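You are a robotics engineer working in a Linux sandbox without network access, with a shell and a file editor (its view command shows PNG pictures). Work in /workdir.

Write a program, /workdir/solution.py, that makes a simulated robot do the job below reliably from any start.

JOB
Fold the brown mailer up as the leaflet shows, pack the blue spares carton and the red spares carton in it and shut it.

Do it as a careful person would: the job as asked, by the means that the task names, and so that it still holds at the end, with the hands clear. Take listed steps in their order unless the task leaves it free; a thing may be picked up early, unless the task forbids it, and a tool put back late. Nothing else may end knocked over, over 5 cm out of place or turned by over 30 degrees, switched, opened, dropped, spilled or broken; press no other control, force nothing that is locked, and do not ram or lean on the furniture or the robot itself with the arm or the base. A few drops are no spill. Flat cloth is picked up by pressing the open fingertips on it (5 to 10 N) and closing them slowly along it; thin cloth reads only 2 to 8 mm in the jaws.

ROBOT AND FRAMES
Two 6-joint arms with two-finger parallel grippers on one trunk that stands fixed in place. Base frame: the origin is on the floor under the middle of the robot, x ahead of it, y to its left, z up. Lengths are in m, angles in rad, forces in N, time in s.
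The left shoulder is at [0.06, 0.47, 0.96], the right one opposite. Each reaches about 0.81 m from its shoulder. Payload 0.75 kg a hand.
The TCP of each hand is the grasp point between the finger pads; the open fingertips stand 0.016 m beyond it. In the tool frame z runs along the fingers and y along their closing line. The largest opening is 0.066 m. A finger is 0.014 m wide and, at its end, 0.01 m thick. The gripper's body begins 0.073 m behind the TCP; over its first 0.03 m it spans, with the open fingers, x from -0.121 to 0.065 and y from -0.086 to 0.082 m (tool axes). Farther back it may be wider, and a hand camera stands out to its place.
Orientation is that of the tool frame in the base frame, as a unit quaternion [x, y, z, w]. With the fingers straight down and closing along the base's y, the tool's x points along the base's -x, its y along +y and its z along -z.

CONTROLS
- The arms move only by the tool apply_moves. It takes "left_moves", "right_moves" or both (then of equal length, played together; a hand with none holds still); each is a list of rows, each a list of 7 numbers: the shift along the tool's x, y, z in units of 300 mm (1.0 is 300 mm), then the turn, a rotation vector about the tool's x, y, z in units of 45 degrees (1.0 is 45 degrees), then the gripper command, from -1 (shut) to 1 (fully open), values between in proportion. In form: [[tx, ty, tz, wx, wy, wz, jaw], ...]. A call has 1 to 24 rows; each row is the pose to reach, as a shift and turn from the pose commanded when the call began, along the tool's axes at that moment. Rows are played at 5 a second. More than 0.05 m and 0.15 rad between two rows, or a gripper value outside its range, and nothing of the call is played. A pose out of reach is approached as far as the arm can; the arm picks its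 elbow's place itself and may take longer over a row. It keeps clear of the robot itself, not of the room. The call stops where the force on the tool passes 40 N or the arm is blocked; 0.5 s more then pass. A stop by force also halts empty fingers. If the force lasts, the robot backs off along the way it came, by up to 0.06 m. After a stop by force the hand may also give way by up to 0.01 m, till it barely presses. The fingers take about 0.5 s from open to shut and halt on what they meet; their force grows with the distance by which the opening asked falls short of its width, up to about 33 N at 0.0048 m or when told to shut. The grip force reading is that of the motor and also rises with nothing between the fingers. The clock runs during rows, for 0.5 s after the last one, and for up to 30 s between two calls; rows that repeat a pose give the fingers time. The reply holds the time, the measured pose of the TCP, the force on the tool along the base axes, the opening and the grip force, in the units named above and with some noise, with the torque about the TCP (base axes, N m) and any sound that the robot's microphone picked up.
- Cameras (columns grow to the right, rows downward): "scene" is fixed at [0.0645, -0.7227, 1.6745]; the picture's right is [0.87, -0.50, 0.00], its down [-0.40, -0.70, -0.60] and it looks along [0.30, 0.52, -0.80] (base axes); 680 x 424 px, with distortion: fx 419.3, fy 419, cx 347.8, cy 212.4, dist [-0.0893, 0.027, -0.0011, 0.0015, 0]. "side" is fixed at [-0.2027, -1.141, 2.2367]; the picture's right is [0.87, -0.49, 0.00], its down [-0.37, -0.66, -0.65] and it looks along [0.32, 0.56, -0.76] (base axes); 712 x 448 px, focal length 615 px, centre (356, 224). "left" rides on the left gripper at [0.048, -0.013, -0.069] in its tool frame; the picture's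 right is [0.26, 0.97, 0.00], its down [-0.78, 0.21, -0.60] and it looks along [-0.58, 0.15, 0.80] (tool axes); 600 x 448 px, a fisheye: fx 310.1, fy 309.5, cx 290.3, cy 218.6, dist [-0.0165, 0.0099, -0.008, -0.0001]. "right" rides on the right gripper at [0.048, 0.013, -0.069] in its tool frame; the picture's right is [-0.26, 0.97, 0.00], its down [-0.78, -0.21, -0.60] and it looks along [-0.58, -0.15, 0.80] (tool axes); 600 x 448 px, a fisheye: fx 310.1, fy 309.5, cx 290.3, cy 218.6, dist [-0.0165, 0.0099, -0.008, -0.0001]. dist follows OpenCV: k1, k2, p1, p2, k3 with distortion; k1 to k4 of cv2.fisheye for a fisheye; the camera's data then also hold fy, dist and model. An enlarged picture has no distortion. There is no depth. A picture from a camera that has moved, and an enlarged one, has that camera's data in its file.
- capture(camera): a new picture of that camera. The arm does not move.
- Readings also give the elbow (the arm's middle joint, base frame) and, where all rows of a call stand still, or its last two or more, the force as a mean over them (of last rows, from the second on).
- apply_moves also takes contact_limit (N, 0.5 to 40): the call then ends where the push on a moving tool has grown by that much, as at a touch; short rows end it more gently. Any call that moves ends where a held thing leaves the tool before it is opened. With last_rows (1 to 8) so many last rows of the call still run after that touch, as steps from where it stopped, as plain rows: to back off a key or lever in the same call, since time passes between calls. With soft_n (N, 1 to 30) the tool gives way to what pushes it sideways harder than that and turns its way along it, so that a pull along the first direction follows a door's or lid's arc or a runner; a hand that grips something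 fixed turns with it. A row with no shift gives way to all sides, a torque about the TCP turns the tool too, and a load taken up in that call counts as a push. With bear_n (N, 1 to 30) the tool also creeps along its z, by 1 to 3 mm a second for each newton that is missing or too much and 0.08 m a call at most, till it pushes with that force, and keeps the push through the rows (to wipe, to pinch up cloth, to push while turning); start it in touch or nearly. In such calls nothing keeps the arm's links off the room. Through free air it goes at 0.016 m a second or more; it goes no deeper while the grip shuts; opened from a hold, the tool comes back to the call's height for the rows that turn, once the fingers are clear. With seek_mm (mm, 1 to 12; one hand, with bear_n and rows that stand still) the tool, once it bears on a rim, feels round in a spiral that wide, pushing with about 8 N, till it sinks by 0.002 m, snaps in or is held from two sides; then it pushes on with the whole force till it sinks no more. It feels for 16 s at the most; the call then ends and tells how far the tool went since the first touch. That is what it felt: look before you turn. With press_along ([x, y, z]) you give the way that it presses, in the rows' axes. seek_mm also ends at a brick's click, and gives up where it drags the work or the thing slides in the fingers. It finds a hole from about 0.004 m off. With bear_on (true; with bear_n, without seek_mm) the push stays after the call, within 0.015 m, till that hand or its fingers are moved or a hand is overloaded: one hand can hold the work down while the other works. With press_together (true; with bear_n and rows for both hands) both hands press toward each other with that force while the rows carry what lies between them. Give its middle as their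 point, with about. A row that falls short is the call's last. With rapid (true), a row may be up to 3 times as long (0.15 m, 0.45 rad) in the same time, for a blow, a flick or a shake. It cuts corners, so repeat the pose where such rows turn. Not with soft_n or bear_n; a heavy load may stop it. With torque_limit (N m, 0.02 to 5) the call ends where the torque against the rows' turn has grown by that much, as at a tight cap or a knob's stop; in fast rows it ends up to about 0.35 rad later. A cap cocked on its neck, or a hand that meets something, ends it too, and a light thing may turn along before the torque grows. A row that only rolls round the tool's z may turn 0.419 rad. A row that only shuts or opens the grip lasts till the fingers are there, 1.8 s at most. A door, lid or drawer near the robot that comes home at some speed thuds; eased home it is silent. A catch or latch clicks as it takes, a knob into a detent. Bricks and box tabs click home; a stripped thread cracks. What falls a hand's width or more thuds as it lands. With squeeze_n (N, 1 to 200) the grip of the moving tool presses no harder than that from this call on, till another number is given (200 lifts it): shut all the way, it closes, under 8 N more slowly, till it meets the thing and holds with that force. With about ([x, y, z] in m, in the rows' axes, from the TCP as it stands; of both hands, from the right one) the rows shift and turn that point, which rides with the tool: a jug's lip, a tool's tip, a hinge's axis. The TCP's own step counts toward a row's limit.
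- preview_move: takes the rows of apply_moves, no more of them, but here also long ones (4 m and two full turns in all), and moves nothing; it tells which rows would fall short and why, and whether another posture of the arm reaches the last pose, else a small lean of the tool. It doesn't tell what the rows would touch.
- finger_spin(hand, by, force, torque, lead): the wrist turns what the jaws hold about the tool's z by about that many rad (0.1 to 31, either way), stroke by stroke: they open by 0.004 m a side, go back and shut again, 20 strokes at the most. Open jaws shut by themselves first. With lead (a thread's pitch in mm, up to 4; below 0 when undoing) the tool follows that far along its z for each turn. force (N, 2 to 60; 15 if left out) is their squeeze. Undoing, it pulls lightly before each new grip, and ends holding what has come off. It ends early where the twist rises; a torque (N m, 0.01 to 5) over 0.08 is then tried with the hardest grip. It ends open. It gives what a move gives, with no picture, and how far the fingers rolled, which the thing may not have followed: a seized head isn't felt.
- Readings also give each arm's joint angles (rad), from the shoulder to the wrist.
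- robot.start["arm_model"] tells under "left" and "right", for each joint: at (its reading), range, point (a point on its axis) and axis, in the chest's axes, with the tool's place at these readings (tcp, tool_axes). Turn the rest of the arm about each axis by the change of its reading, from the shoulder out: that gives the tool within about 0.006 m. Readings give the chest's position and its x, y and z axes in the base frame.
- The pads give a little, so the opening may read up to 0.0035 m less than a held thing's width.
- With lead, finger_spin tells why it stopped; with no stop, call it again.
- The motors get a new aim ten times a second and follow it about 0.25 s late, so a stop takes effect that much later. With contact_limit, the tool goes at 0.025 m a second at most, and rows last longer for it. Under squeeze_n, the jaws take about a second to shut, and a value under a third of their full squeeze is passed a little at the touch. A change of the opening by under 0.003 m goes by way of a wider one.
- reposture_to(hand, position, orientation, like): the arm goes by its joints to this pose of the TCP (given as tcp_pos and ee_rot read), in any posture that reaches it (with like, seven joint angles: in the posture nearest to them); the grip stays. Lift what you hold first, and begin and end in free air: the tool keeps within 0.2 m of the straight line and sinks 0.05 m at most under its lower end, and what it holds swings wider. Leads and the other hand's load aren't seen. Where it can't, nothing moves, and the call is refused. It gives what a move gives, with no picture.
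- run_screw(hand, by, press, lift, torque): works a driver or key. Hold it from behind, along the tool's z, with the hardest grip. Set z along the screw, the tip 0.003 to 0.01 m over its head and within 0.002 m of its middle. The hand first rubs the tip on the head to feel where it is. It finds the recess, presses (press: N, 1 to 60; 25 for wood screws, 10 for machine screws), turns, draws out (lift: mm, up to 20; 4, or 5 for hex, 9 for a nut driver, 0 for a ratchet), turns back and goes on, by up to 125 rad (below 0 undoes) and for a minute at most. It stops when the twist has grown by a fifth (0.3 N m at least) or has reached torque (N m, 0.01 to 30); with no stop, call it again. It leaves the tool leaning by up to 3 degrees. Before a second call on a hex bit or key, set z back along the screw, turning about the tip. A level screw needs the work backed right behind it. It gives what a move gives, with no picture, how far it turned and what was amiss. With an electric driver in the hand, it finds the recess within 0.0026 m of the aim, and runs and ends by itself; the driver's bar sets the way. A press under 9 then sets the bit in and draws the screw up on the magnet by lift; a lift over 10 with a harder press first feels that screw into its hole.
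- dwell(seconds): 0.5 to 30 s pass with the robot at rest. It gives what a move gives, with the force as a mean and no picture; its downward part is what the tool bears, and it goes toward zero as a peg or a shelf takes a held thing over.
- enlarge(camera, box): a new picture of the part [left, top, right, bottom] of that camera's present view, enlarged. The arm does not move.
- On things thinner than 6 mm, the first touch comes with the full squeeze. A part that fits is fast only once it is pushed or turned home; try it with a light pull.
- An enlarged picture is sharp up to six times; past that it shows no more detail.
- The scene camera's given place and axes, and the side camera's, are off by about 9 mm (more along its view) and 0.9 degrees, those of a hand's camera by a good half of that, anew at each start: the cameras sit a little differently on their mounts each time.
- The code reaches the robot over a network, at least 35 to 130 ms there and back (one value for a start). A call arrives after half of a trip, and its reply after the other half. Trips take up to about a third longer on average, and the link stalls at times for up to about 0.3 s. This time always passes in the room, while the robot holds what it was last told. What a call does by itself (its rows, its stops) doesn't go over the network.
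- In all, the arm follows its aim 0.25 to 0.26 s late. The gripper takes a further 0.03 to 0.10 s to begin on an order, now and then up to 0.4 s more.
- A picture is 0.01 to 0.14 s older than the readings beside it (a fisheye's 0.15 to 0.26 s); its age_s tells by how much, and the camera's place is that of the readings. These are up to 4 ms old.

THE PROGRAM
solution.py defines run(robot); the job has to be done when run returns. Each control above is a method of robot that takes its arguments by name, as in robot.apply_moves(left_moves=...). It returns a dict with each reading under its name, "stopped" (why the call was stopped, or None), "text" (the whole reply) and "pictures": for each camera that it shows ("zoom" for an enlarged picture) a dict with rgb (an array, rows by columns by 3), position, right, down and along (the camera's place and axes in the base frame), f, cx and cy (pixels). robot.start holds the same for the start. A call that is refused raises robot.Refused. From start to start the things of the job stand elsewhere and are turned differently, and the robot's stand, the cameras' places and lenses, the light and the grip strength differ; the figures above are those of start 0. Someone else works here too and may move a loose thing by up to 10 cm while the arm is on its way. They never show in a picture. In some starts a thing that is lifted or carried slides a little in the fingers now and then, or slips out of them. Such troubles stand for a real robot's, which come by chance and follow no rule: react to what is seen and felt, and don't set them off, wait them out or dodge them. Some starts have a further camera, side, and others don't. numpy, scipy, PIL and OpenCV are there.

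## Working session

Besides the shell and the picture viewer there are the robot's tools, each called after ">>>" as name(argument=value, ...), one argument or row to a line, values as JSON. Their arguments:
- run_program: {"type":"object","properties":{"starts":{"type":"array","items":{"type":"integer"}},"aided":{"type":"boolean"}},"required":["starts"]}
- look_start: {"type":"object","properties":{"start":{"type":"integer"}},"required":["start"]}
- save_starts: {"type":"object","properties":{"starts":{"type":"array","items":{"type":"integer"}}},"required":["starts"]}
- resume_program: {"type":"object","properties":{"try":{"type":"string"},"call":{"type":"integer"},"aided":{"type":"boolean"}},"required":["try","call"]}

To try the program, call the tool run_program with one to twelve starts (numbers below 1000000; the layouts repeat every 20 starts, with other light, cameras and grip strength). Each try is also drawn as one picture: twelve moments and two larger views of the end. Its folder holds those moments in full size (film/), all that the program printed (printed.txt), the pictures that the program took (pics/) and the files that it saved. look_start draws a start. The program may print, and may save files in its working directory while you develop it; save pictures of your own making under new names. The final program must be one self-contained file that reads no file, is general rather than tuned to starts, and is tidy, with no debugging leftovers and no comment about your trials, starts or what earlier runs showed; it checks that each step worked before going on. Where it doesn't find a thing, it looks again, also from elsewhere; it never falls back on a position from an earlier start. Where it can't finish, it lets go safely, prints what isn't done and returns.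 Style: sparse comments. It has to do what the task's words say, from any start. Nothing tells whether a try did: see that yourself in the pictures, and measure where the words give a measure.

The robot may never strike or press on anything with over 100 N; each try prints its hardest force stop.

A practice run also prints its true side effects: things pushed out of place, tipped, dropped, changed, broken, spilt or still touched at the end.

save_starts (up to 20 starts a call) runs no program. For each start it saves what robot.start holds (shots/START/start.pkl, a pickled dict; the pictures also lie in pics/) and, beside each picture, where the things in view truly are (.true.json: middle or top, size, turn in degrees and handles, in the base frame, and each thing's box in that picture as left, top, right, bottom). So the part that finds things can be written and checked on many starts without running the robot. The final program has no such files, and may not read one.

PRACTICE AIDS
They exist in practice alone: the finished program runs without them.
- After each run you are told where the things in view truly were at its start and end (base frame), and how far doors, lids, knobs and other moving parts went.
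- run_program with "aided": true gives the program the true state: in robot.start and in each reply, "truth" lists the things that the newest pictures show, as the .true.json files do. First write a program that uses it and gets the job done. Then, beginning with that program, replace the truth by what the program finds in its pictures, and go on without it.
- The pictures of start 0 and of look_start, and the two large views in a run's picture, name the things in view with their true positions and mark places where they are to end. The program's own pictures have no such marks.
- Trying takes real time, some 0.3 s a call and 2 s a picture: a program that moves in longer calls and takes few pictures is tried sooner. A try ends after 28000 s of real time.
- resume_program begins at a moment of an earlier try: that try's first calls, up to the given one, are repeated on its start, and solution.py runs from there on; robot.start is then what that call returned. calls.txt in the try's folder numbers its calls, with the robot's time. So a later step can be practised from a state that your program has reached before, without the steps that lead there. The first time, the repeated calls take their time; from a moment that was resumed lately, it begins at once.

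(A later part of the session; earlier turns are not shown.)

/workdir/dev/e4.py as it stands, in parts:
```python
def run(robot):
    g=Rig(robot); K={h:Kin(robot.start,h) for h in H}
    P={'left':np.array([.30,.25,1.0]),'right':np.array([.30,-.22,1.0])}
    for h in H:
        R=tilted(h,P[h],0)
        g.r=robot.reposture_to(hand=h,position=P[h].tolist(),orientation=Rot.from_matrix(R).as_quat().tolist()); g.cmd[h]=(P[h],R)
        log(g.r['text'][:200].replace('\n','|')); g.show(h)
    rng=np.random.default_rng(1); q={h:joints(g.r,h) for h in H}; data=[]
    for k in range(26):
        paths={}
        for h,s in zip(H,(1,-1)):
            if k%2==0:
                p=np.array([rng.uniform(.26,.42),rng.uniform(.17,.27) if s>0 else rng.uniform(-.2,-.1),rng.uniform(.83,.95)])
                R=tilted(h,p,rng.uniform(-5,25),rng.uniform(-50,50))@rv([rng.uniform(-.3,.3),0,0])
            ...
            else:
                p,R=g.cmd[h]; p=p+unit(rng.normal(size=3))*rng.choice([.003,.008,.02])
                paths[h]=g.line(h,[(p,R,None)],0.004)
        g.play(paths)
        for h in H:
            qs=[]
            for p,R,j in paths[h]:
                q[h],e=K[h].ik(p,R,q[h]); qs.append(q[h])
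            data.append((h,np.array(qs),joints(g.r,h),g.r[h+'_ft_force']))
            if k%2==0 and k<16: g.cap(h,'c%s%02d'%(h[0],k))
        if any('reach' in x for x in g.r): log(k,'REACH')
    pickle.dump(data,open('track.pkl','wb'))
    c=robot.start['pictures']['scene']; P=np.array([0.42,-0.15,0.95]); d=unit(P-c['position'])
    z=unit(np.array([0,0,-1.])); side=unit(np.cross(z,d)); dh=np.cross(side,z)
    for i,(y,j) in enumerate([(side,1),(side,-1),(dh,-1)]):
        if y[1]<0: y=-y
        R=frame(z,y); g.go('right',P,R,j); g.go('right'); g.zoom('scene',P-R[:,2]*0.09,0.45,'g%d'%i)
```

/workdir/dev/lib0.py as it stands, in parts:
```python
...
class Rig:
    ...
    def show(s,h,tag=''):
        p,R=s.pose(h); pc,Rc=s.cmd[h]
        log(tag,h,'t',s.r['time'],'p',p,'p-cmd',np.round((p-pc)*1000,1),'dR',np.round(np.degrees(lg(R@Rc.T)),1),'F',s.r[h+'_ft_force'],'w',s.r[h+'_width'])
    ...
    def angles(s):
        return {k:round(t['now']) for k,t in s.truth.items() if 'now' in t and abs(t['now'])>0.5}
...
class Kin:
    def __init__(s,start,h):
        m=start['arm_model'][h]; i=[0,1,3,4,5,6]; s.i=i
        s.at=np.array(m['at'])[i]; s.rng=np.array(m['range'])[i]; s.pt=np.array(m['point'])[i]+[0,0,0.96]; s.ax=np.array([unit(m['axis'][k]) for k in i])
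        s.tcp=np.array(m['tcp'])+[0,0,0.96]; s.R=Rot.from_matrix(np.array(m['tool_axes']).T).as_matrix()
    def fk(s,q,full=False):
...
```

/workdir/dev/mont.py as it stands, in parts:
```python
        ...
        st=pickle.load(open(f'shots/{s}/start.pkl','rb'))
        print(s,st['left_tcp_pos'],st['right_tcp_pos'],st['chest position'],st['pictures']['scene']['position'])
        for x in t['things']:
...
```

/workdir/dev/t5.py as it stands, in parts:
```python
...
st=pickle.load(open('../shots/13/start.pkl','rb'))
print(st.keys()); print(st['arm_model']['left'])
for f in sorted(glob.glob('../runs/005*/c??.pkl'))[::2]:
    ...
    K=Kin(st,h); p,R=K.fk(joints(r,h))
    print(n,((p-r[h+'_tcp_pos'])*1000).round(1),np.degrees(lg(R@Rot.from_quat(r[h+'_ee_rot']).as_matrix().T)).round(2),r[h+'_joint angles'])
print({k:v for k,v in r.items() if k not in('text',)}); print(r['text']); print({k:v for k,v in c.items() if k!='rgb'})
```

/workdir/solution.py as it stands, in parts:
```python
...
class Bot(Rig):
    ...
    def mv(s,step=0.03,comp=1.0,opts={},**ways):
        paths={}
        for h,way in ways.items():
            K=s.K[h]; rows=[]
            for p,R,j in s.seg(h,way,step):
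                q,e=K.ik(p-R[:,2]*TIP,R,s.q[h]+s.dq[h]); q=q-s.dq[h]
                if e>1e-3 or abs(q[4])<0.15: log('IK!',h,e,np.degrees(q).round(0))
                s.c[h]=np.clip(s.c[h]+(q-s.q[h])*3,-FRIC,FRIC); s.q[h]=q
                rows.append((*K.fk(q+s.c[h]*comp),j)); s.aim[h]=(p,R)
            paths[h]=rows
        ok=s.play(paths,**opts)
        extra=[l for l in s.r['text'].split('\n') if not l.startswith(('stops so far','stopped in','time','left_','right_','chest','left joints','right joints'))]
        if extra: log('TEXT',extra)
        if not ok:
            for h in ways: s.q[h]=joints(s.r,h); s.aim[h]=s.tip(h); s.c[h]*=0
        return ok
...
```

View /workdir/v/m.png

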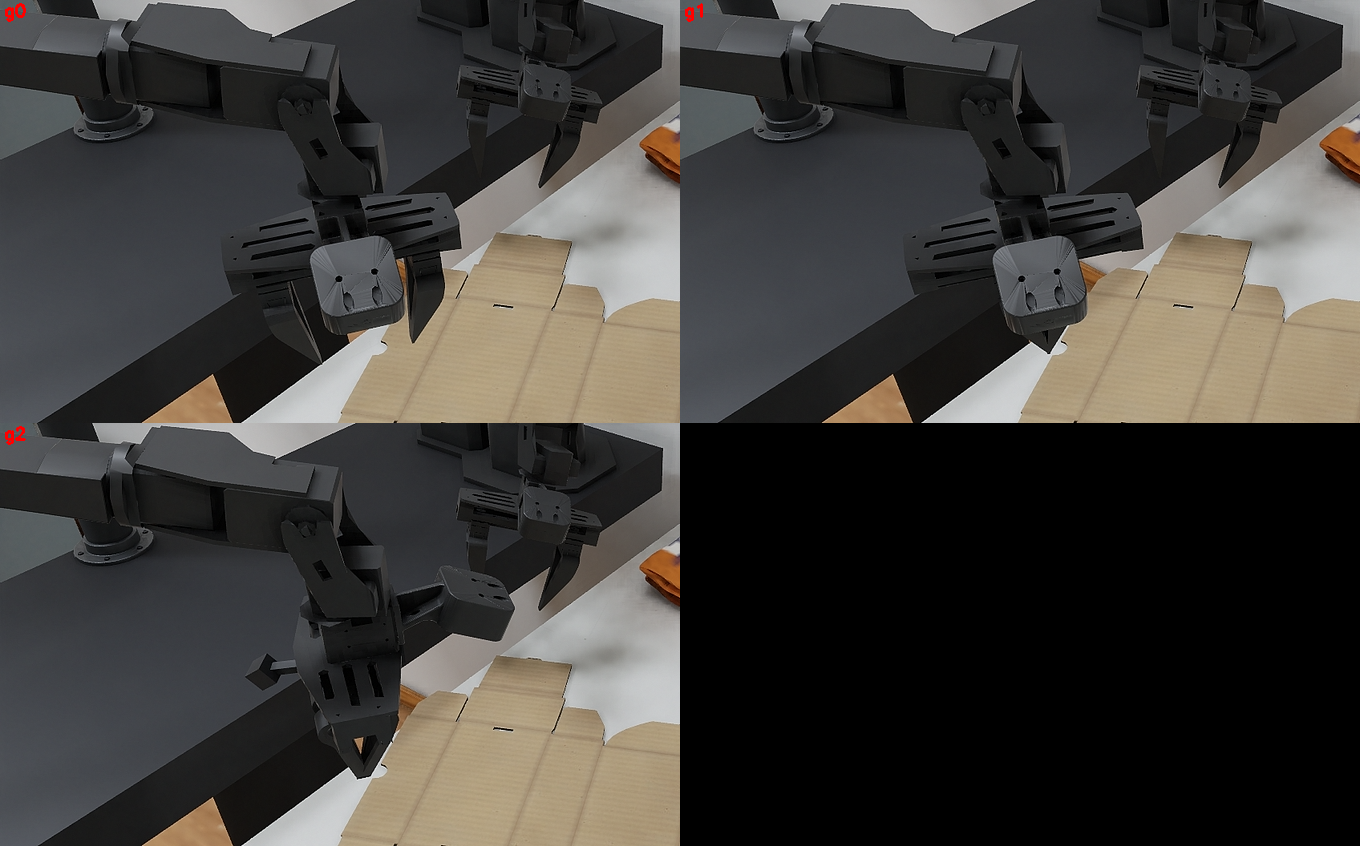

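```bash
cd /workdir/v; cat > ../dev/t6.py <<'E'
import glob
exec(open('../dev/lib0.py').read()); exec(open('../dev/lib1.py').read())
st=pickle.load(open('../shots/19/start.pkl','rb'))
D=pickle.load(open('../runs/012_start19/track.pkl','rb'))
np.set_printoptions(linewidth=200,suppress=True)
for h in H:
    K=Kin(st,h); last=None
    print(h)
    for hh,qs,qm,F in D:
        if hh!=h: continue
        d=qs[-1]-(last if last is not None else qs[0]); d2=qs[-1]-(qs[-3] if len(qs)>2 else last); last=qs[-1]
        print(np.degrees(d).round(1),'e',np.degrees(qm-qs[-1]).round(2),((K.fk(qm)[0]-K.fk(qs[-1])[0])*1000).round(1)) if h=='left' else None
E
python3 ../dev/t6.py
```

```text
left
[ -3.6   8.4  22.7  -9.7 -49.5  26.6] e [ 0.14  0.05 -0.01  0.24  0.59 -0.31] [-2.   0.6 -1.1]
[ 0.4  0.   0.4 -0.7 -0.4  1.1] e [-0.44  0.02 -0.02  0.94  0.48 -1.27] [-0.1  2.5 -0.7]
[ -1.5   6.3 -16.8  22.8  36.9 -93.3] e [-0.26  0.23  0.8   0.01 -0.09  0.31] [-3.4  4.4 -4.4]
[-0.2  1.4 -1.7 -0.1  0.4 -0.1] e [-0.06  0.2   0.88  0.08  0.02  0.13] [-4.9  3.8 -4.5]
[ 15.4  -6.8   1.9 -29.1 -19.3  71.5] e [-0.36  1.3   0.7   0.22  0.26 -0.39] [ -2.5   6.7 -13.2]
[-1.   0.9  0.   0.2 -1.1 -0.9] e [0.24 0.4  0.57 0.05 0.39 0.33] [-4.3  3.1 -6.4]
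[-20.6   7.2 -10.   21.1  16.1  36.9] e [ 0.31  0.25  1.08 -0.3  -0.23 -0.25] [-6.1  2.1 -6.9]
[ 0.4 -1.4  1.  -0.1  0.4  0.4] e [-0.06  1.51  0.22 -0.1  -0.1  -0.29] [ -2.2   2.2 -11.4]
[  9.  -14.9  14.6 -22.2 -14.6 -41.9] e [-0.09  1.23  0.19 -0.18  0.09  1.02] [-1.   2.1 -9. ]
[-2.1 -3.   0.2  2.2  2.2 -4.2] e [ 0.16  1.15  0.33  0.17 -0.01 -0.01] [-2.6  0.3 -9.3]
[  7.   18.2 -18.5  21.5  18.7 -27.6] e [-0.17  0.3   0.87 -0.05 -0.1   0.18] [-2.7  4.5 -6.2]
[ 0.3 -0.1 -0.3 -0.1  0.4  0.4] e [-0.31  0.39  0.91  0.   -0.2  -0.19] [-2.  5. -7.]
[-1.6  5.8 -1.2 -7.9 -8.6 13.5] e [ 0.1   0.42  0.87  0.27 -0.06 -0.5 ] [-5.3  3.  -7.3]
[ 0.4 -0.1 -0.1 -0.1  0.2  0.4] e [-0.3   0.48  1.01  0.22 -0.27 -0.53] [-3.3  5.4 -8.4]
[-12.2  -9.5   4.2   8.4   5.2 -34.2] e [ 0.19  1.23  0.52 -0.15 -0.42  0.12] [ -2.6   0.7 -10.9]
[ 0.4  3.7 -3.8 -0.1 -0.   0.4] e [-0.2   0.04  1.29 -0.08 -0.25 -0.36] [-4.7  4.9 -6.8]
[ 11.3  -8.   28.8 -14.2 -27.3  88.2] e [-0.24  1.11 -0.01  0.51  0.26 -0.58] [-1.9  2.7 -6.6]
[ 3.5  0.2 -2.  -1.3  2.2  4.4] e [-0.44  0.83  1.03  0.46 -0.1  -0.65] [-4.9  7.6 -9.4]
[  5.5   4.5 -11.8 -13.6  20.4 -20. ] e [-0.29  0.18  1.06  0.38 -0.43  0.47] [-3.5  5.2 -5.9]
[-0.6  1.1  0.2 -0.4 -1.3  0. ] e [0.28 0.31 0.59 0.41 0.11 0.02] [-5.   2.2 -4.6]
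[-15.3   1.6  -3.8  20.9 -12.9  25.1] e [ 0.32  0.08  0.91 -0.05  0.6  -0.5 ] [-7.7  3.2 -5.7]
[ 0.1 -0.1 -0.5 -0.   0.6  0.1] e [ 0.14  0.26  0.84  0.09  0.43 -0.62] [-6.5  3.4 -6.5]
[ 13.5  -8.6  -4.9   3.5  19.2 -78.6] e [-0.    1.34  0.79 -0.19  0.02  0.81] [ -2.8   4.2 -13.1]
[ 3.1  1.  -1.8 -0.7  0.8  3.4] e [-0.06  0.37  0.87 -0.18  0.27  0.18] [-2.7  5.2 -7.4]
[ -9.4   5.5  16.5  27.6 -17.3  -2.3] e [ 0.31  0.11  0.07 -0.82  0.26  0.6 ] [-2.1  1.3 -1.6]
[ 0.9 -1.4  4.2  1.7 -2.8 -1.3] e [-0.22  1.29 -0.03 -0.36  0.12  0.5 ] [-0.8  3.3 -7.5]
right
```

```bash
cd /workdir
cat > src/a_base.py <<'E'
"""Fold the mailer as its leaflet shows, pack the two spares cartons and shut it.

Places on the mailer are (u, v, z) in mm: u from the middle of its base toward the lid,
v to the left, z up from the table. Angles of creases are in degrees, 0 when flat.
"""
import cv2
import numpy as np
from scipy.ndimage import map_coordinates
from scipy.optimize import least_squares
from scipy.spatial.transform import Rotation

LEFT, RIGHT = 1, -1
SIDES = (LEFT, RIGHT)
NAME = {LEFT: 'left', RIGHT: 'right'}
OPEN, SHUT = 1.0, -1.0


class Failed(Exception):
    """A step that could not be done."""


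# ---------------------------------------------------------------- geometry

def unit(v):
    v = np.asarray(v, float)
    return v / np.linalg.norm(v, axis=-1, keepdims=True)


def turn(vector):
    return cv2.Rodrigues(np.asarray(vector, float))[0]


def turn_of(R):
    return Rotation.from_matrix(R).as_rotvec()


def pose(R=None, p=(0, 0, 0)):
    T = np.eye(4)
    if R is not None:
        T[:3, :3] = R
    T[:3, 3] = p
    return T


def inverse(T):
    return pose(T[:3, :3].T, -T[:3, :3].T @ T[:3, 3])


def carry(T, points):
    return np.asarray(points, float) @ T[:3, :3].T + T[:3, 3]


def nudge(six):
    return pose(turn(six[3:]), six[:3])


def between(A, B):
    """The shift and turn from pose A to pose B, in A's axes."""
    D = inverse(A) @ B
    return np.r_[D[:3, 3], turn_of(D[:3, :3])]


def flat_pose(x, y, yaw, z):
    return pose(turn([0, 0, yaw]), [x, y, z])


def wrap(angle):
    return (angle + np.pi) % (2 * np.pi) - np.pi


def sind(degrees):
    return np.sin(np.radians(degrees))


def cosd(degrees):
    return np.cos(np.radians(degrees))


def stance(facing, ahead=0.0, left=0.0):
    """Tool axes for fingers that point down, but `ahead` degrees toward +x and `left` toward +y.

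    The hand's camera looks toward the compass angle `facing`; the jaws close across that.
    """
    upright = turn([0, 0, np.radians(facing)]) @ np.diag([-1.0, 1.0, -1.0])
    return turn(np.radians([left, -ahead, 0])) @ upright


E
cat > src/b_arm.py <<'E'
# ---------------------------------------------------------------- the arms

JOINTS = [0, 1, 3, 4, 5, 6]
TO_TIP = pose(p=(0, 0, 0.016))


class Arm:
    """One arm: its kinematics, what has been learnt of its errors, and what it was last told."""

    def __init__(self, start, side):
        self.side, self.name = side, NAME[side]
        model = start['arm_model'][self.name]
        chest = np.array(start['chest position'])
        self.at = np.array(model['at'])[JOINTS]
        self.limits = np.array(model['range'])[JOINTS]
        self.points = np.array(model['point'])[JOINTS] + chest
        self.axes = unit(np.array(model['axis'])[JOINTS])
        axes = Rotation.from_matrix(np.array(model['tool_axes']).T).as_matrix()
        self.tool = pose(axes, np.array(model['tcp']) + chest)
        self.shoulder = self.points[1]
        self.offsets = np.zeros(6)
        self.mount = np.zeros(6)
        self.sag = np.radians([0, 0.7, 0.5, 0, 0.1, 0])
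        self.friction = np.radians([0.27, 0.52, 0.42, 0.25, 0.25, 0.45])
        self.read(start)
        self.jaw = float(np.clip(self.width / 0.033 - 1, -1, 1))
        self.rebase()

    def forward(self, q, jacobian=False):
        R, t, points, axes = np.eye(3), np.zeros(3), [], []
        for point, axis, angle in zip(self.points, self.axes, q - self.at):
            points.append(R @ point + t)
            axes.append(R @ axis)
            Q = turn(axis * angle)
            t, R = t + R @ (point - Q @ point), R @ Q
        T = pose(R, t) @ self.tool
        if jacobian:
            return T, np.hstack([np.cross(axes, T[:3, 3] - np.array(points)), axes]).T
        return T

    def solve(self, tip, q):
        """Joint readings near q that put the fingertips at this pose, and how far they miss."""
        goal, q = tip @ inverse(TO_TIP), np.array(q, float)
        for _ in range(60):
            T, J = self.forward(q + self.offsets, True)
            error = np.r_[goal[:3, 3] - T[:3, 3], 0.3 * turn_of(goal[:3, :3] @ T[:3, :3].T)]
            if np.linalg.norm(error) < 2e-5:
                break
            J[3:] *= 0.3
            step = J.T @ np.linalg.solve(J @ J.T + 1e-5 * np.eye(6), error)
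            step *= min(1.0, 0.3 / np.abs(step).max())
            q = np.clip(q + step, self.limits[:, 0] + 0.03, self.limits[:, 1] - 0.03)
        return q, np.linalg.norm(error)

    def read(self, reply):
        key = self.name + '_'
        self.joints = np.array(reply[key + 'joint angles'])[JOINTS]
        self.reading = pose(Rotation.from_quat(reply[key + 'ee_rot']).as_matrix(), reply[key + 'tcp_pos'])
        self.width = reply[key + 'width']
        self.force = np.array(reply[key + 'ft_force'])

    def corrected(self, reading, joints):
        return self.forward(joints + self.offsets) @ inverse(self.forward(joints)) @ reading

    @property
    def tip(self):
        return self.corrected(self.reading, self.joints) @ TO_TIP

    def rebase(self):
        self.sent, self.aim, self.q = self.reading, self.tip, self.joints
        self.lead, self.trim = np.zeros(6), np.zeros(6)

    def command(self, q):
        """The pose to ask for, so that the soft joints come to rest at q."""
        self.lead = np.clip(self.lead + 3 * (q - self.q) / self.friction, -1, 1)
        self.q = q
        return self.forward(q - self.sag + self.friction * self.lead + self.trim)

    def rows(self, way):
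        """Cuts a list of (fingertip pose, jaw, step in mm) into rows of (command, jaw)."""
        rows = []
        for goal, jaw, step in way:
            goal = self.aim if goal is None else goal
            self.jaw = self.jaw if jaw is None else jaw
            start, six = self.aim, between(self.aim, goal)
            count = int(np.ceil(max(np.linalg.norm(six[:3]) * 1000 / step, np.linalg.norm(six[3:]) / 0.11, 1) - 1e-6))
            for k in range(1, count + 1):
                self.aim = start @ nudge(six * k / count)
                q, miss = self.solve(self.aim, self.q)
                if miss > 0.002:
                    self.rebase()
                    raise Failed('a pose is out of reach of the %s arm' % self.name)
                rows.append((self.command(q), self.jaw))
        return rows


class Hands:
    """Moves the two arms by the true places of their fingertips."""

    def __init__(self, robot):
        self.robot = robot
        self.arm = {side: Arm(robot.start, side) for side in SIDES}
        self.clicks = 0

    def take(self, reply):
        self.reply = reply
        for arm in self.arm.values():
            arm.read(reply)

    def play(self, rows, **options):
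        """Plays rows for one or both arms; False if the call was cut short."""
        length = max(len(r) for r in rows.values())
        for first in range(0, length, 24):
            moves, last = {}, {}
            for side, path in rows.items():
                arm = self.arm[side]
                part = [path[min(k, len(path) - 1)] for k in range(first, min(length, first + 24))]
                moves[arm.name + '_moves'] = [
                    [*(between(arm.sent, T) / np.repeat([0.3, np.pi / 4], 3)).tolist(), float(jaw)] for T, jaw in part]
                last[side] = part[-1][0]
            self.take(self.robot.apply_moves(**moves, **options))
            if self.reply['stopped'] or any('out of reach' in key for key in self.reply):
                for side in rows:
                    self.arm[side].rebase()
                return False
            for side in rows:
                self.arm[side].sent = last[side]
        return True

    def move(self, ways, **options):
        return self.play({side: self.arm[side].rows(way) for side, way in ways.items()}, **options)

    def jump(self, side, tip, like=None):
        """Goes through free air by the joints, which also settles what pose the arm was last told."""
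        arm = self.arm[side]
        q, miss = arm.solve(tip, arm.q if like is None else like)
        if miss > 0.002:
            raise Failed('a pose is out of reach of the %s arm' % arm.name)
        arm.trim = np.zeros(6)
        T = arm.command(q)
        self.take(self.robot.reposture_to(hand=arm.name, position=T[:3, 3].tolist(),
                                          orientation=Rotation.from_matrix(T[:3, :3]).as_quat().tolist(),
                                          like=np.insert(q, 2, 0).tolist()))
        arm.sent, arm.aim = T, tip
        if self.reply['stopped']:
            arm.rebase()
            raise Failed('the %s arm was stopped on its way' % arm.name)

    def learn(self, *sides):
        """After a move through free air: refines sag and friction from where the joints came to rest."""
        for side in sides:
            arm = self.arm[side]
            error = np.clip(arm.joints - arm.q, -0.006, 0.006) * (np.abs(arm.lead) > 0.99)
            arm.sag = arm.sag + 0.15 * error
            arm.friction = np.clip(arm.friction - 0.12 * error * arm.lead, 0.002, 0.02)


E
cat > src/c_model.py <<'E'
# ---------------------------------------------------------------- the mailer's shape

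CARD = 0.003


def mirrored(half):
    return half + [(u, -v) for u, v in half[::-1] if v]


def cut_panels():
    """Each panel's name, parent, direction from its crease, the crease's place, and outline."""
    ear = [(55, 90), (106.5, 90), (106, 111.5), (91, 137.5), (59.5, 137.5), (55, 133)]
    notch = [(-98.5, 0), (-99.9, 5.2), (-103.7, 9.1), (-109, 10.5)]
    tuck = [(209.4, 78.2), (240, 78.2), (248, 76.7), (255, 72.2), (259.5, 65.7), (261, 57.8)]
    panels = [
        ('base', None, None, 0, mirrored([(-51.5, 93.3), (51.5, 93.3)])),
        ('front', 'base', (-1, 0), 51.5, mirrored(notch + [(-109, 90.5), (-51.5, 90.5)])),
        ('back', 'base', (1, 0), 51.5, mirrored([(51.5, 90.5), (109.6, 90.5)])),
        ('lid', 'back', (1, 0), 109.6, mirrored([(109.6, 83), (209.4, 83)])),
        ('tuck', 'lid', (1, 0), 209.4, mirrored(tuck))]
    for side in SIDES:
        for name, parent, crease, outline in [
                ('front ear', 'front', 90, [(-u, v) for u, v in ear]),
                ('back ear', 'back', 90, ear),
                ('outer', 'base', 93.3, [(-53, 93.3), (53, 93.3), (53, 151.1), (-53, 151.1)]),
                ('top', ('outer', side), 151.1, [(-48.5, 151.1), (48.5, 151.1), (48.2, 158), (-48.2, 158)]),
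                ('inner', ('top', side), 158, [(-48.2, 158), (48.2, 158), (45.5, 214), (9.5, 214), (7.5, 217.6),
                                               (-7.5, 217.6), (-9.5, 214), (-45.5, 214)]),
                ('wing', 'lid', 82, [(113, 82), (202.8, 82), (186, 131.5), (155, 131.5), (137, 120.5),
                                     (123.5, 108), (116, 96.6)])]:
            panels.append(((name, side), parent, (0, side), crease, [(u, v * side) for u, v in outline]))
    return panels


class Pattern:
    """The flat pattern as a map of panels, with points along every panel's edges and inside it."""

    def __init__(self):
        self.panels = cut_panels()
        self.names = [panel[0] for panel in self.panels]
        self.map = np.full((1200, 1200), -1, np.int16)
        for k, panel in enumerate(self.panels):
            cv2.fillPoly(self.map, [np.round(np.array(panel[4]) * 2 + 600).astype(np.int32)], k)
        points, normals, owners = [], [], []
        for k, panel in enumerate(self.panels):
            corners = np.array(panel[4], float)
            sense = np.sign(cv2.contourArea(corners.astype(np.float32), True))
            for a, b in zip(corners, np.roll(corners, -1, 0)):
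                length = np.linalg.norm(b - a)
                for s in np.linspace(2, length - 2, int(length / 4) + 1) if length > 7 else []:
                    points.append([*(a + (b - a) * s / length) / 1000, 0])
                    normals.append(np.array([b[1] - a[1], a[0] - b[0], 0]) * sense / length)
                    owners.append(k)
        self.points, self.normals, self.owners = np.array(points), np.array(normals), np.array(owners)
        self.cut = self.panel_at(self.points + self.normals * 0.0012) < 0

    def panel_at(self, points):
        index = np.clip(np.round(points[..., :2] * 2000 + 600), 0, 1199).astype(int)
        return self.map[index[..., 1], index[..., 0]]

    def fold(self, base, angles):
        """The poses of all panels, for the base's pose on the table and the creases' angles."""
        poses = {None: base @ pose(p=(0, 0, CARD / 2))}
        for name, parent, way, crease, _ in self.panels:
            poses[name] = poses[parent]
            if angles.get(name):
                R = turn(np.array([way[1], -way[0], 0]) * np.radians(angles[name]))
                pivot = np.array([*way, 0]) * crease / 1000
                poses[name] = poses[parent] @ pose(R, pivot - R @ pivot)
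        return np.array([poses[name] for name in self.names])

    def first_hit(self, poses, eye, points):
        """For rays from the eye through the points: the panel met first, and at what share of the way."""
        R, t = poses[:, :3, :3], poses[:, :3, 3]
        origin = np.einsum('kji,kj->ki', R, eye - t)
        rays = (points - eye) @ R
        share = -origin[:, None, 2] / np.where(np.abs(rays[..., 2]) < 1e-9, 1e-9, rays[..., 2])
        own = self.panel_at(origin[:, None] + rays * share[..., None]) == np.arange(len(poses))[:, None]
        share = np.where(own & (share > 0), share, np.inf)
        return np.where(np.isfinite(share.min(0)), share.argmin(0), -1), share.min(0)

    def edge_places(self, poses, index, faces):
        T = poses[self.owners[index]]
        return np.einsum('nij,nj->ni', T[:, :3, :3], self.points[index] + faces[:, None] * [0, 0, CARD / 2]) + T[:, :3, 3]

    def visible_edges(self, poses, eye, focal):
        """The edge points where brown card ends in the picture: index, face seen, place, way out, way along."""
        index = np.arange(len(self.points))
        R = poses[self.owners, :3, :3]
        out, up = np.einsum('nij,nj->ni', R, self.normals), R[:, :, 2]
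        ray = eye - self.edge_places(poses, index, np.zeros(len(index)))
        distance = np.linalg.norm(ray, axis=1)
        facing = (ray * up).sum(1) / distance
        faces = np.sign(facing)
        P = self.edge_places(poses, index, faces)
        cut_seen = self.cut & ((ray * out).sum(1) / distance * CARD * focal / distance > 1.2)
        inside = self.first_hit(poses, eye, P - out * 0.002)[1]
        behind, outside = self.first_hit(poses, eye, P + out * 0.004)
        free = (np.minimum(inside, outside) > 1 - 0.002 / distance) & (np.abs(facing) > 0.15)
        use = free & (cut_seen | (behind < 0))
        return index[use], faces[use], P[use], out[use], np.cross(up, out)[use]


PATTERN = Pattern()


E
cat > src/d_sight.py <<'E'
# ---------------------------------------------------------------- pictures

class Sight:
    """A picture with its camera's pose and the colour measures used on it."""

    def __init__(self, picture):
        self.lens = picture
        self.focal = picture['f']
        axes = Rotation.from_matrix(np.column_stack([picture[k] for k in ('right', 'down', 'along')])).as_matrix()
        self.pose = self.given = pose(axes, picture['position'])
        rgb = cv2.GaussianBlur(picture['rgb'].astype(np.float32), (0, 0), 0.7)
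        low, high = rgb.min(2), rgb.max(2)
        pale = (high - low < 0.22 * high) & (high > 70) & (high < 250)
        if pale.sum() > 500:
            white = np.median(rgb[pale & (low >= np.median(low[pale]))], 0)
            rgb *= white.mean() / white
        self.rgb = rgb
        self.light = rgb.mean(2)
        self.brown = rgb[..., 0] - rgb[..., 2]
        dark = ((self.light < 0.36 * np.percentile(self.light, 90)) & (self.brown < 18)).astype(np.uint8)
        self.blocked = cv2.dilate(cv2.morphologyEx(dark, cv2.MORPH_OPEN, np.ones((9, 9))), np.ones((9, 9)))

    def pixels(self, points, camera=None):
        q = carry(inverse(self.pose if camera is None else camera), points)
        lens = self.lens
        depth = np.maximum(q[..., 2], 1e-6)
        x, y = q[..., 0] / depth, q[..., 1] / depth
        if lens.get('model') == 'fisheye':
            r = np.hypot(q[..., 0], q[..., 1]) + 1e-12
            t = np.minimum(np.arctan2(r, q[..., 2]), 1.4)
            bent = t * np.polyval([*lens['dist'][::-1], 1], t * t)
            x, y = q[..., 0] * bent / r, q[..., 1] * bent / r
        elif lens.get('dist') is not None:
            k1, k2, p1, p2, k3 = lens['dist']
            r2 = np.minimum(x * x + y * y, 2.0)
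            gain = np.polyval([k3, k2, k1, 1], r2)
            x, y = x * gain + 2 * p1 * x * y + p2 * (r2 + 2 * x * x), y * gain + p1 * (r2 + 2 * y * y) + 2 * p2 * x * y
        return np.stack([lens['f'] * x + lens['cx'], lens.get('fy', lens['f']) * y + lens['cy']], -1)

    @staticmethod
    def at(image, pixels, beyond=np.nan):
        return map_coordinates(image, [pixels[..., 1], pixels[..., 0]], order=1, cval=beyond, output=np.float32)

    def kinds(self):
        """Masks of what looks like card and what looks like the bare table."""
        red, green, blue = np.moveaxis(self.rgb, 2, 0)
        tint = self.brown / (self.light + 10)
        card = (tint > 0.2) & (tint < 0.85) & (red - green < 0.62 * self.brown) & (red > green)
        table = (self.rgb.max(2) - self.rgb.min(2) < 0.14 * self.light) & (self.light > 0.45 * np.percentile(self.light, 90))
        return card.astype(np.float32), table.astype(np.float32)

    def edges(self, poses, reach, camera=None):
        """Seeks the card's edges within `reach` pixels of where they should be."""
        camera = self.pose if camera is None else camera
        index, faces, P, out, along = PATTERN.visible_edges(poses, camera[:3, 3], self.focal)
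        spot = self.pixels(P, camera)
        keep = self.at(self.blocked, spot, 1) < 0.01
        index, faces, P, out, along, spot = (a[keep] for a in (index, faces, P, out, along, spot))
        along = unit(self.pixels(P + along * 0.0005, camera) - spot + 1e-9)
        normal = along[:, ::-1] * [-1, 1]
        normal *= np.sign((normal * (self.pixels(P + out * 0.0005, camera) - spot)).sum(1))[:, None]
        steps = np.arange(-reach - 1.5, reach + 1.6, 0.5)
        line = spot[:, None] + normal[:, None] * steps[:, None]
        profile = sum(self.at(self.brown, line + along[:, None] * k) for k in (-1, 0, 1)) / 3
        fall = (profile[:, :-6] - profile[:, 6:]) / (np.abs(profile[:, :-6]) + 25)
        slope = profile[:, 1:-5] - profile[:, 5:-1]
        clear = self.at(self.blocked, line[:, 3:-3], 1) < 0.01
        slope, fall = np.nan_to_num(slope) * clear, np.nan_to_num(fall) * clear
        best = np.clip((slope * (1 - 0.4 * (steps[3:-3] / reach) ** 2)).argmax(1), 1, slope.shape[1] - 2)
        n = np.arange(len(best))
        a, b, c = slope[n, best - 1], slope[n, best], slope[n, best + 1]
        shift = steps[best + 3] + 0.5 * np.clip(0.5 * (a - c) / np.minimum(a - 2 * b + c, -1e-6), -1, 1)
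        return dict(index=index, faces=faces, found=spot + normal * shift[:, None], normal=normal,
                    shift=shift, clear=fall[n, best] > 0.22)

    def misfit(self, edges, poses, camera=None):
        spots = self.pixels(PATTERN.edge_places(poses, edges['index'], edges['faces']), camera)
        return ((spots - edges['found']) * edges['normal']).sum(1)[edges['clear']]


def refine(sights, build, spread, reaches):
    """Fits parameters, each 0 +- its spread, to the card's edges; build gives the panels' and cameras' poses."""
    x, spread = np.zeros(len(spread)), np.asarray(spread, float)
    for reach in reaches:
        poses, cameras = build(x * spread)
        edges = [s.edges(poses, reach, c) for s, c in zip(sights, cameras)]

        def misfit(y):
            poses, cameras = build(y * spread)
            return np.concatenate([s.misfit(e, poses, c) for s, e, c in zip(sights, edges, cameras)])

        r = misfit(x)
        J = np.column_stack([(misfit(x + d * 0.01) - r) * 100 for d in np.eye(len(x))])
        step = np.zeros(len(x))
        for scale in np.geomspace(reach / 2, max(0.6, reach / 8), 5):
            weight = 0.5 / (1 + ((r + J @ step) / scale) ** 2) / max(1.0, reach / 6)
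            information = J.T @ (J * weight[:, None]) + np.eye(len(x))
            step = -np.linalg.solve(information, J.T @ (weight * r) + x)
        x = x + step
    return x * spread, information / np.outer(spread, spread)


def agreement(sight, poses, camera=None):
    """How many of the edge points that should show lie on an edge, and how many should show."""
    edges = sight.edges(poses, 3, camera)
    return int((edges['clear'] & (np.abs(edges['shift']) < 1.5)).sum()), len(edges['index'])


def seek_blank(sight, table, yaws):
    """The flat blank's rough (x, y, yaw) as this picture alone has it."""
    cell = 0.004
    xs, ys = np.arange(-0.15, 1.05, cell), np.arange(-0.7, 0.8, cell)
    grid = np.stack([*np.meshgrid(xs, ys), np.full((len(ys), len(xs)), table)], -1)
    card, bare = (sight.at(mask, sight.pixels(grid), 0) for mask in sight.kinds())
    span = np.arange(-75, 76) * cell
    patch = np.stack([*np.meshgrid(span, span), np.zeros((151, 151))], -1)
    best = (-np.inf, None)
    for yaw in yaws:
        inside = (PATTERN.panel_at(patch @ turn([0, 0, yaw])) >= 0).astype(np.float32)
        ring = cv2.dilate(inside, np.ones((11, 11))) - inside
        score = (cv2.matchTemplate(card, 0.5 * inside - 0.3 * ring, cv2.TM_CCORR)
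                 + cv2.matchTemplate(bare, ring - inside, cv2.TM_CCORR))
        _, top, _, (i, j) = cv2.minMaxLoc(score)
        if top > best[0]:
            best = (top, np.array([xs[i + 75], ys[j + 75], yaw]))
    return best[1]


def camera_over_blank(sight, place, table):
    """The camera's pose in the flat blank's frame and how sure that is, or None."""
    base = flat_pose(*place, table)
    poses = PATTERN.fold(base, {})
    six, information = refine([sight], lambda six: (poses, [sight.pose @ nudge(six)]),
                              [0.02] * 3 + [0.08] * 3, (24, 20, 16, 12, 8, 5, 3, 3))
    camera = sight.pose @ nudge(six)
    good, count = agreement(sight, poses, camera)
    if good < 110 or good < 0.55 * count:
        return None
    return inverse(base) @ camera, information


E
cat > dev/t7.py <<'E'
import glob,pickle,time,json
for f in 'a_base b_arm c_model d_sight'.split(): exec(open('/workdir/src/%s.py'%f).read())
def truth(s):
    for f in glob.glob(f'/workdir/shots/{s}/pics/*.true.json'):
        for t in json.load(open(f))['things']:
            if t['name']=='brown mailer': return np.array([*t['centre'][:2],np.radians(t['yaw']+90)])
if __name__=='__main__':
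  for s in range(20):
    st=pickle.load(open(f'/workdir/shots/{s}/start.pkl','rb')); tr=truth(s); out=[]
    for k,p in st['pictures'].items():
        t0=time.time(); S=Sight(p); pl=seek_blank(S,0.74,np.radians(np.arange(0,360,6))); t1=time.time()
        r=camera_over_blank(S,pl,0.74)
        d=pl-tr; d[2]=wrap(d[2])
        out.append('%s %s %s'%(k,(d*[1000,1000,57.3]).round().astype(int),'-' if r is None else agreement(S,PATTERN.fold(np.eye(4),{}),r[0])))
    print(s,*out,sep=' | ')
  print(t1-t0,time.time()-t1)
E
python3 dev/t7.py
```

```text
0 | scene [ 4 31 -2] (404, 423) | right [ -40 -545    4] - | left [0 7 4] (277, 281) | side [-12  -5  -2] (405, 423)
1 | scene [ 1 32  1] (416, 424) | right [  65 -592 -131] - | left [9 8 1] (260, 265) | side [1 4 1] (280, 293)
2 | scene [-2 19  1] (207, 227) | right [  2 -17   7] (255, 268) | left [ 6 -9  1] (241, 247) | side [ -2 -13   1] (339, 389)
3 | scene [  6 -48   5] (403, 421) | right [ 222 -564  -49] - | left [10 -8 -1] (344, 350) | side [ 2 24 -1] (405, 424)
4 | scene [-8 30  1] (371, 386) | right [   0 -462  -59] - | left [48  6  1] (296, 341) | side [ 8 -6  1] (386, 422)
5 | scene [24  4  2] (417, 425) | right [  4 -28   2] (251, 256) | left [-16 -16   2] (240, 242) | side [12  0  2] (337, 345)
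6 | scene [ 8 -9 -1] (354, 365) | right [ 252 -553    5] - | left [ -8 -13  -1] (201, 210) | side [ 4  3 -1] (371, 423)
7 | scene [ 6 -4  0] (339, 348) | right [  6 -16   0] (223, 223) | left [ 22 -24   6] (213, 218) | side [ -6 -12   0] (315, 329)
8 | scene [-1 29 -2] (377, 425) | right [ -57 -531  -38] - | left [ 3  5 -2] (250, 256) | side [ 7  9 -2] (301, 340)
9 | scene [31 12  0] (337, 345) | right [   3 -472  -66] - | left [-5  8  0] (296, 303) | side [11 -4  0] (257, 287)
10 | scene [ 6  8 -4] (188, 206) | right [ 10 -12   2] (253, 257) | left [ 6 -4  2] (299, 307) | side [-2  4  2] (343, 395)
11 | scene [  8 -18   0] (293, 301) | right [12 38 -6] - | left [ 0 10  0] (310, 320) | side [-12  -6   0] (209, 219)
12 | scene [ -6 -18  -2] (242, 251) | right [ 22 -14  -2] (183, 189) | left [10 18 -8] (377, 388) | side [-2 -2 -2] (413, 426)
13 | scene [-3  4  0] (353, 381) | right [ 1 16  0] (211, 218) | left [-11   0  -6] (282, 289) | side [-15  16   0] (380, 405)
14 | scene [ 0 -3  3] (330, 345) | right [28 29 -3] (171, 178) | left [12  1  3] (221, 223) | side [ 0 65  3] (346, 364)
15 | scene [-12   4  -1] (388, 396) | right [ -40 -532  -37] - | left [ 0 32 -1] (254, 257) | side [-4 16 -1] (353, 365)
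16 | scene [-22   4  -2] (334, 351) | right [   6 -448  -92] - | left [26 12  4] (311, 349) | side [-10 -16  -2] (412, 424)
17 | scene [-20  12   1] (207, 237) | right [   0 -392  133] - | left [36  8  1] (246, 257) | side [-4  4  1] (301, 347)
18 | scene [ -4 -59   3] (397, 412) | right [-132 -531  -69] - | left [ 12 -11   3] (268, 272) | side [ 0 -3  3] (337, 349)
19 | scene [ 3 -7 -1] (394, 424) | right [ 7 17 -1] (130, 139) | left [-17  13  -7] (278, 286) | side [-13   5  -1] (368, 393)
0.8023426532745361 0.18228554725646973
```

```bash
cd /workdir; cat > src/e_job.py <<'E'
# ---------------------------------------------------------------- finding the mailer, and the arms' own errors

MIDDLE = 55
TABLE_GUESS = 0.74


class Bench(Hands):
    """Knows where the mailer is and keeps the arms calibrated against it."""

    def __init__(self, robot):
        super().__init__(robot)
        self.table = TABLE_GUESS
        self.place = None
        self.angles = {}
        self.views = []
        self.places = []

    @property
    def base(self):
        return flat_pose(*self.place, self.table)

    def at(self, u, v, z, R, jaw=None, step=30):
        """A waypoint given on the mailer."""
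        return self.base @ pose(R, np.array([u, v, z]) / 1000), jaw, step

    def where(self, side):
        """The fingertips' (u, v, z)."""
        return (inverse(self.base) @ self.arm[side].tip)[:3, 3] * 1000

    def rise(self, side, mm, jaw=None, step=30):
        """A waypoint straight above the hand's present aim."""
        return pose(p=(0, 0, mm / 1000)) @ self.arm[side].aim, jaw, step

    def capture(self, camera):
        return Sight(self.robot.capture(camera=camera)['pictures'][camera])

    def see(self, side):
        arm = self.arm[side]
        sight = self.capture(arm.name)
        sight.pose = arm.corrected(sight.given, arm.joints) @ nudge(arm.mount)
        return sight

    def stand_by(self, side, middle, height, facing=0, ahead=0, left=0, out=0.16):
        """A reachable pose on the hand's own side of a place on the table, its camera turned that way."""
        arm = self.arm[side]
        spot = np.array([np.clip(middle[0] - 0.08, 0.26, 0.36), middle[1] + side * out])
        away = spot - arm.shoulder[:2]
        spot = arm.shoulder[:2] + unit(away) * np.clip(np.linalg.norm(away), 0.3, 0.53)
        heading = np.degrees(np.arctan2(*(middle - spot)[::-1]))
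        R = turn([0, 0, np.radians(heading)]) @ stance(facing, ahead, left * side)
        return pose(R, [*spot, self.table + height])

    def find_blank(self):
        sights = [Sight(picture) for picture in self.robot.start['pictures'].values()]
        for side in SIDES:
            self.jump(side, self.stand_by(side, np.array([0.42, 0.05]), 0.27, out=0.2))
        for y in (0.05, 0.25, -0.15, None):
            for sight in sorted(sights, key=lambda s: s.lens.get('model') == 'fisheye'):
                place = seek_blank(sight, self.table, np.radians(np.arange(0, 360, 6)))
                if camera_over_blank(sight, place, self.table):
                    self.place = place
                    return
            if y is not None:
                self.move({s: [(self.stand_by(s, np.array([0.42, y]), 0.27, out=0.2), OPEN, 30)] for s in SIDES})
                sights = [self.see(side) for side in SIDES] + [self.capture('scene')]
        raise Failed('the flat mailer was not found')

    def note_view(self, side):
        """Takes a picture of the flat blank for the calibration."""
        arm, sight = self.arm[side], self.see(side)
        for yaws in (self.place[2] + np.radians([-8, -4, 0, 4, 8]), np.radians(np.arange(0, 360, 6))):
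            place = seek_blank(sight, self.table, yaws)
            found = camera_over_blank(sight, place, self.table)
            if found:
                cover = np.linalg.inv(found[1]) * 4 + np.diag([0.0005] * 3 + [0.002] * 3) ** 2
                self.views.append(dict(side=side, joints=arm.joints, given=sight.given, seen=found[0],
                                       weight=np.linalg.inv(np.linalg.cholesky(cover)), epoch=len(self.places) - 1))
                return

    def adjust(self):
        """Fits joint offsets, camera mounts, the table's height and the blank's places to all views."""
        def unpack(x):
            for side, part in zip(SIDES, (x[:12], x[12:24])):
                self.arm[side].offsets, self.arm[side].mount = part[:6], part[6:]
            self.table = TABLE_GUESS + x[24]
            self.places = list(x[25:].reshape(-1, 3))

        def errors():
            for view in self.views:
                arm = self.arm[view['side']]
                camera = arm.corrected(view['given'], view['joints']) @ nudge(arm.mount)
                yield view['weight'] @ between(flat_pose(*self.places[view['epoch']], self.table) @ view['seen'], camera)

        def misfit(x):
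            unpack(x)
            robust = [e / (1 + e @ e / 50) ** 0.4 for e in errors()]
            return np.concatenate(robust + [(x - prior) / spread])

        spread = np.r_[([0.015, 0.015, 0.02, 0.04, 0.04, 0.04] + [0.004] * 3 + [0.007] * 3) * 2, 0.003,
                       [0.3] * (3 * len(self.places))]
        prior = np.r_[np.zeros(25), np.ravel(self.places)]
        start = np.r_[np.ravel([[self.arm[s].offsets, self.arm[s].mount] for s in SIDES]),
                      self.table - TABLE_GUESS, np.ravel(self.places)]
        unpack(least_squares(misfit, start, x_scale=np.minimum(spread, 0.03), max_nfev=25).x)
        self.place = self.places[-1].copy()
        for arm in self.arm.values():
            arm.aim = arm.forward(arm.q + arm.offsets) @ TO_TIP
        return [np.linalg.norm(e) for e in errors()]

    def survey(self, looks):
        """Looks at the flat blank with both hands from several poses; False if the views disagree."""
        self.places.append(self.place.copy())
        first = len(self.views)
        middle = carry(self.base, [MIDDLE / 1000, 0, 0])[:2]
        for look in looks:
            self.move({side: [(self.stand_by(side, middle, *look), OPEN, 30), (None, None, 30)] for side in SIDES})
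            self.learn(*SIDES)
            for side in SIDES:
                self.note_view(side)
        errors = self.adjust()
        good = [view for view, e in zip(self.views, errors) if e < 10]
        counts = [sum(view['side'] == side and view['epoch'] == len(self.places) - 1 for view in good) for side in SIDES]
        self.views = good if min(counts) >= 0.7 * len(looks) else self.views[:first]
        return len(self.views) > first

    def calibrate(self):
        looks = [(0.24, 0, -10, 0), (0.16, 45, 0, -15), (0.10, 20, 20, 20), (0.17, -40, 5, 25),
                 (0.11, -25, -22, -5), (0.08, -45, 15, -25), (0.12, 40, -15, 15)]
        for _ in range(3):
            if self.survey(looks):
                return
            sight = self.capture('scene')
            place = seek_blank(sight, self.table, np.radians(np.arange(0, 360, 6)))
            if camera_over_blank(sight, place, self.table):
                self.place = place
        raise Failed('the hand cameras could not be calibrated on the flat mailer')

    def drag(self, path):
        """Slides the flat blank under the left hand's open fingertips through a list of (x, y, yaw)."""
        arm = self.arm[LEFT]
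        R = stance(wrap((self.place[2] - path[-1][2]) / 2 - self.place[2]) * 57.3 - 45)
        grip = pose(R, (MIDDLE / 1000 - 0.035, 0.01, -0.001))
        self.move({LEFT: [(self.base @ pose(p=(0, 0, 0.06)) @ grip, OPEN, 30),
                          (self.base @ pose(p=(0, 0, 0.012)) @ grip, None, 15), (self.base @ grip, None, 3)]})
        self.move({LEFT: [(flat_pose(*place, self.table) @ grip, None, 12) for place in path]})
        self.move({LEFT: [self.rise(LEFT, 15, step=5), self.rise(LEFT, 100)]})
        self.place = np.array(path[-1], float)


E
cat > dev/h.py <<'E'
# ---- dev harness
import pickle, time as _time
LOG=open('log.txt','a')
def log(*a):
    f=lambda x: np.round(x,1).tolist() if isinstance(x,np.ndarray) else (round(float(x),2) if isinstance(x,(float,np.floating)) else x)
    print(*[f(x) for x in a],file=LOG,flush=True)
SHORT={'front wall':'F','back wall':'B','lid':'Lid','tuck flap':'T','lid tuck':'T','left':'l','right':'r','front ear':'FE','back ear':'BE','outer wall':'O','wall top':'Tp','inner wall':'I','lid wing':'W'}
def short(n):
    n=n.replace('brown mailer ','')
    for k in sorted(SHORT,key=len,reverse=True): n=n.replace(k,SHORT[k])
    return n.replace(' ','')
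class Spy:
    def __init__(s,robot): s.r=robot; s.start=robot.start; s.Refused=robot.Refused; s.n=0; s.truth={}; s.pics=[]; s.t=0
    def __getattr__(s,name):
        def call(**kw):
            s.n+=1; r=getattr(s.r,name)(**kw); s.t=r.get('time',s.t)
            if r.get('pictures') and r.get('truth'): s.truth={short(t['name']):t for t in r['truth']}
            if name in('apply_moves','reposture_to'):
                extra=[l for l in r['text'].split('\n') if not l.startswith(('stops so far','time','left_','right_','chest','left joints','right joints'))]
                if extra: log('   TEXT',s.n,' | '.join(extra)[:300])
            return r
        return call
def tstr(job):
    T=job.robot.truth; m=T.get('brownmailer')
    out=' '.join('%s=%d'%(k,round(t['now'])) for k,t in sorted(T.items()) if 'now' in t and abs(t['now'])>1.5)
    if m and job.place is not None:
        out+='  | box err %.0f %.0f %.1f tilt %s'%(*((np.array(m['centre'][:2])-job.place[:2])*1000),np.degrees(wrap(np.radians(m['yaw']+90)-job.place[2])),m['tilt'])
    return out
def watch(job,name,at=(30,0,50),size=0.5,cam='scene'):
    S=job.cams[cam]; P=carry(job.base,np.array(at)/1000); uv=S.pixels(P); w=size*S.focal/np.linalg.norm(P-S.pose[:3,3])/2
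    Hh,W=S.light.shape
    p=job.robot.enlarge(camera=cam,box=[int(b) for b in (max(0,uv[0]-w),max(0,uv[1]-w*.62),min(W,uv[0]+w),min(Hh,uv[1]+w*.62))])['pictures']['zoom']
    cv2.imwrite(name+'.png',p['rgb'][:,:,::-1]); log('##',name,job.robot.n,tstr(job))
def hand(job,side,name):
    S=job.see(side); cv2.imwrite(name+'.png',S.lens['rgb'][:,:,::-1]); pickle.dump((S.lens,S.pose,job.robot.truth,job.place,job.table),open(name+'.pkl','wb')); log('##',name,job.robot.n,tstr(job)); return S
def st(job,side,tag=''):
    a=job.arm[side]; B=job.base[:3,:3]
    log('  ',tag,a.name[0],'tip',job.where(side),'err',B.T@(a.tip-a.aim)[:3,3]*1000,'F',B.T@a.force,'w',a.width*1000,'q',np.degrees(a.joints).round().astype(int).tolist())
def snap(job):
    m=job.robot.truth.get('brownmailer')
    if m: job.place=np.array([*m['centre'][:2],np.radians(m['yaw']+90)])
def save(job,name):
    d={k:v for k,v in job.__dict__.items() if k not in('robot','arm','cams')}
    pickle.dump((d,{s:a.__dict__ for s,a in job.arm.items()},{k:c.lens for k,c in job.cams.items()},job.robot.n),open('ck_'+name+'.pkl','wb')); log('CHECKPOINT',name,'call',job.robot.n,'t',job.robot.t)
def begin(robot,cls):
    job=cls(Spy(robot)); job.cams={k:Sight(p) for k,p in robot.start['pictures'].items()}; return job
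def load(robot,cls,run,name):
    import glob
    d,arms,cams,n=pickle.load(open(glob.glob('/workdir/runs/%s*/ck_%s.pkl'%(run,name))[0],'rb'))
    job=cls.__new__(cls); job.__dict__.update(d); job.robot=Spy(robot); job.robot.n=n; job.arm={}
    for s,a in arms.items(): job.arm[s]=Arm.__new__(Arm); job.arm[s].__dict__.update(a)
    job.cams={k:Sight(p) for k,p in cams.items()}; return job
E
cat > dev/mk.sh <<'E'
#!/bin/bash
cd /workdir; cat src/[a-y]_*.py dev/h.py dev/$1.py > solution.py; python3 -c "import ast;ast.parse(open('solution.py').read())"; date
E
chmod +x dev/mk.sh
cat > dev/x1.py <<'E'
def cal(j):
    for s in SIDES:
        a=j.arm[s]; log(a.name,'dq',np.degrees(a.offsets).round(2).tolist(),'mount',a.mount[:3]*1000,np.degrees(a.mount[3:]),'sag',np.degrees(a.sag).round(2).tolist(),'fr',np.degrees(a.friction).round(2).tolist())
    log('table',j.table*1000,'errs',np.array(j.adjust()),tstr(j))
def run(robot):
    j=begin(robot,Bench); t=_time.time()
    j.find_blank(); j.calibrate(); cal(j); log('real',_time.time()-t)
    j.move({RIGHT:[(j.stand_by(RIGHT,np.array([.4,.1]),.2,out=.3),None,30)]})
    j.drag([(0.345,0.11,0)]); watch(j,'a')
    log(j.survey([(0.2,0,0,0),(0.1,-30,-15,0),(0.1,30,15,0)])); cal(j)
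    save(j,'flat')
E
dev/mk.sh x1
```

```text
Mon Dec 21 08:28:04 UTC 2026
```

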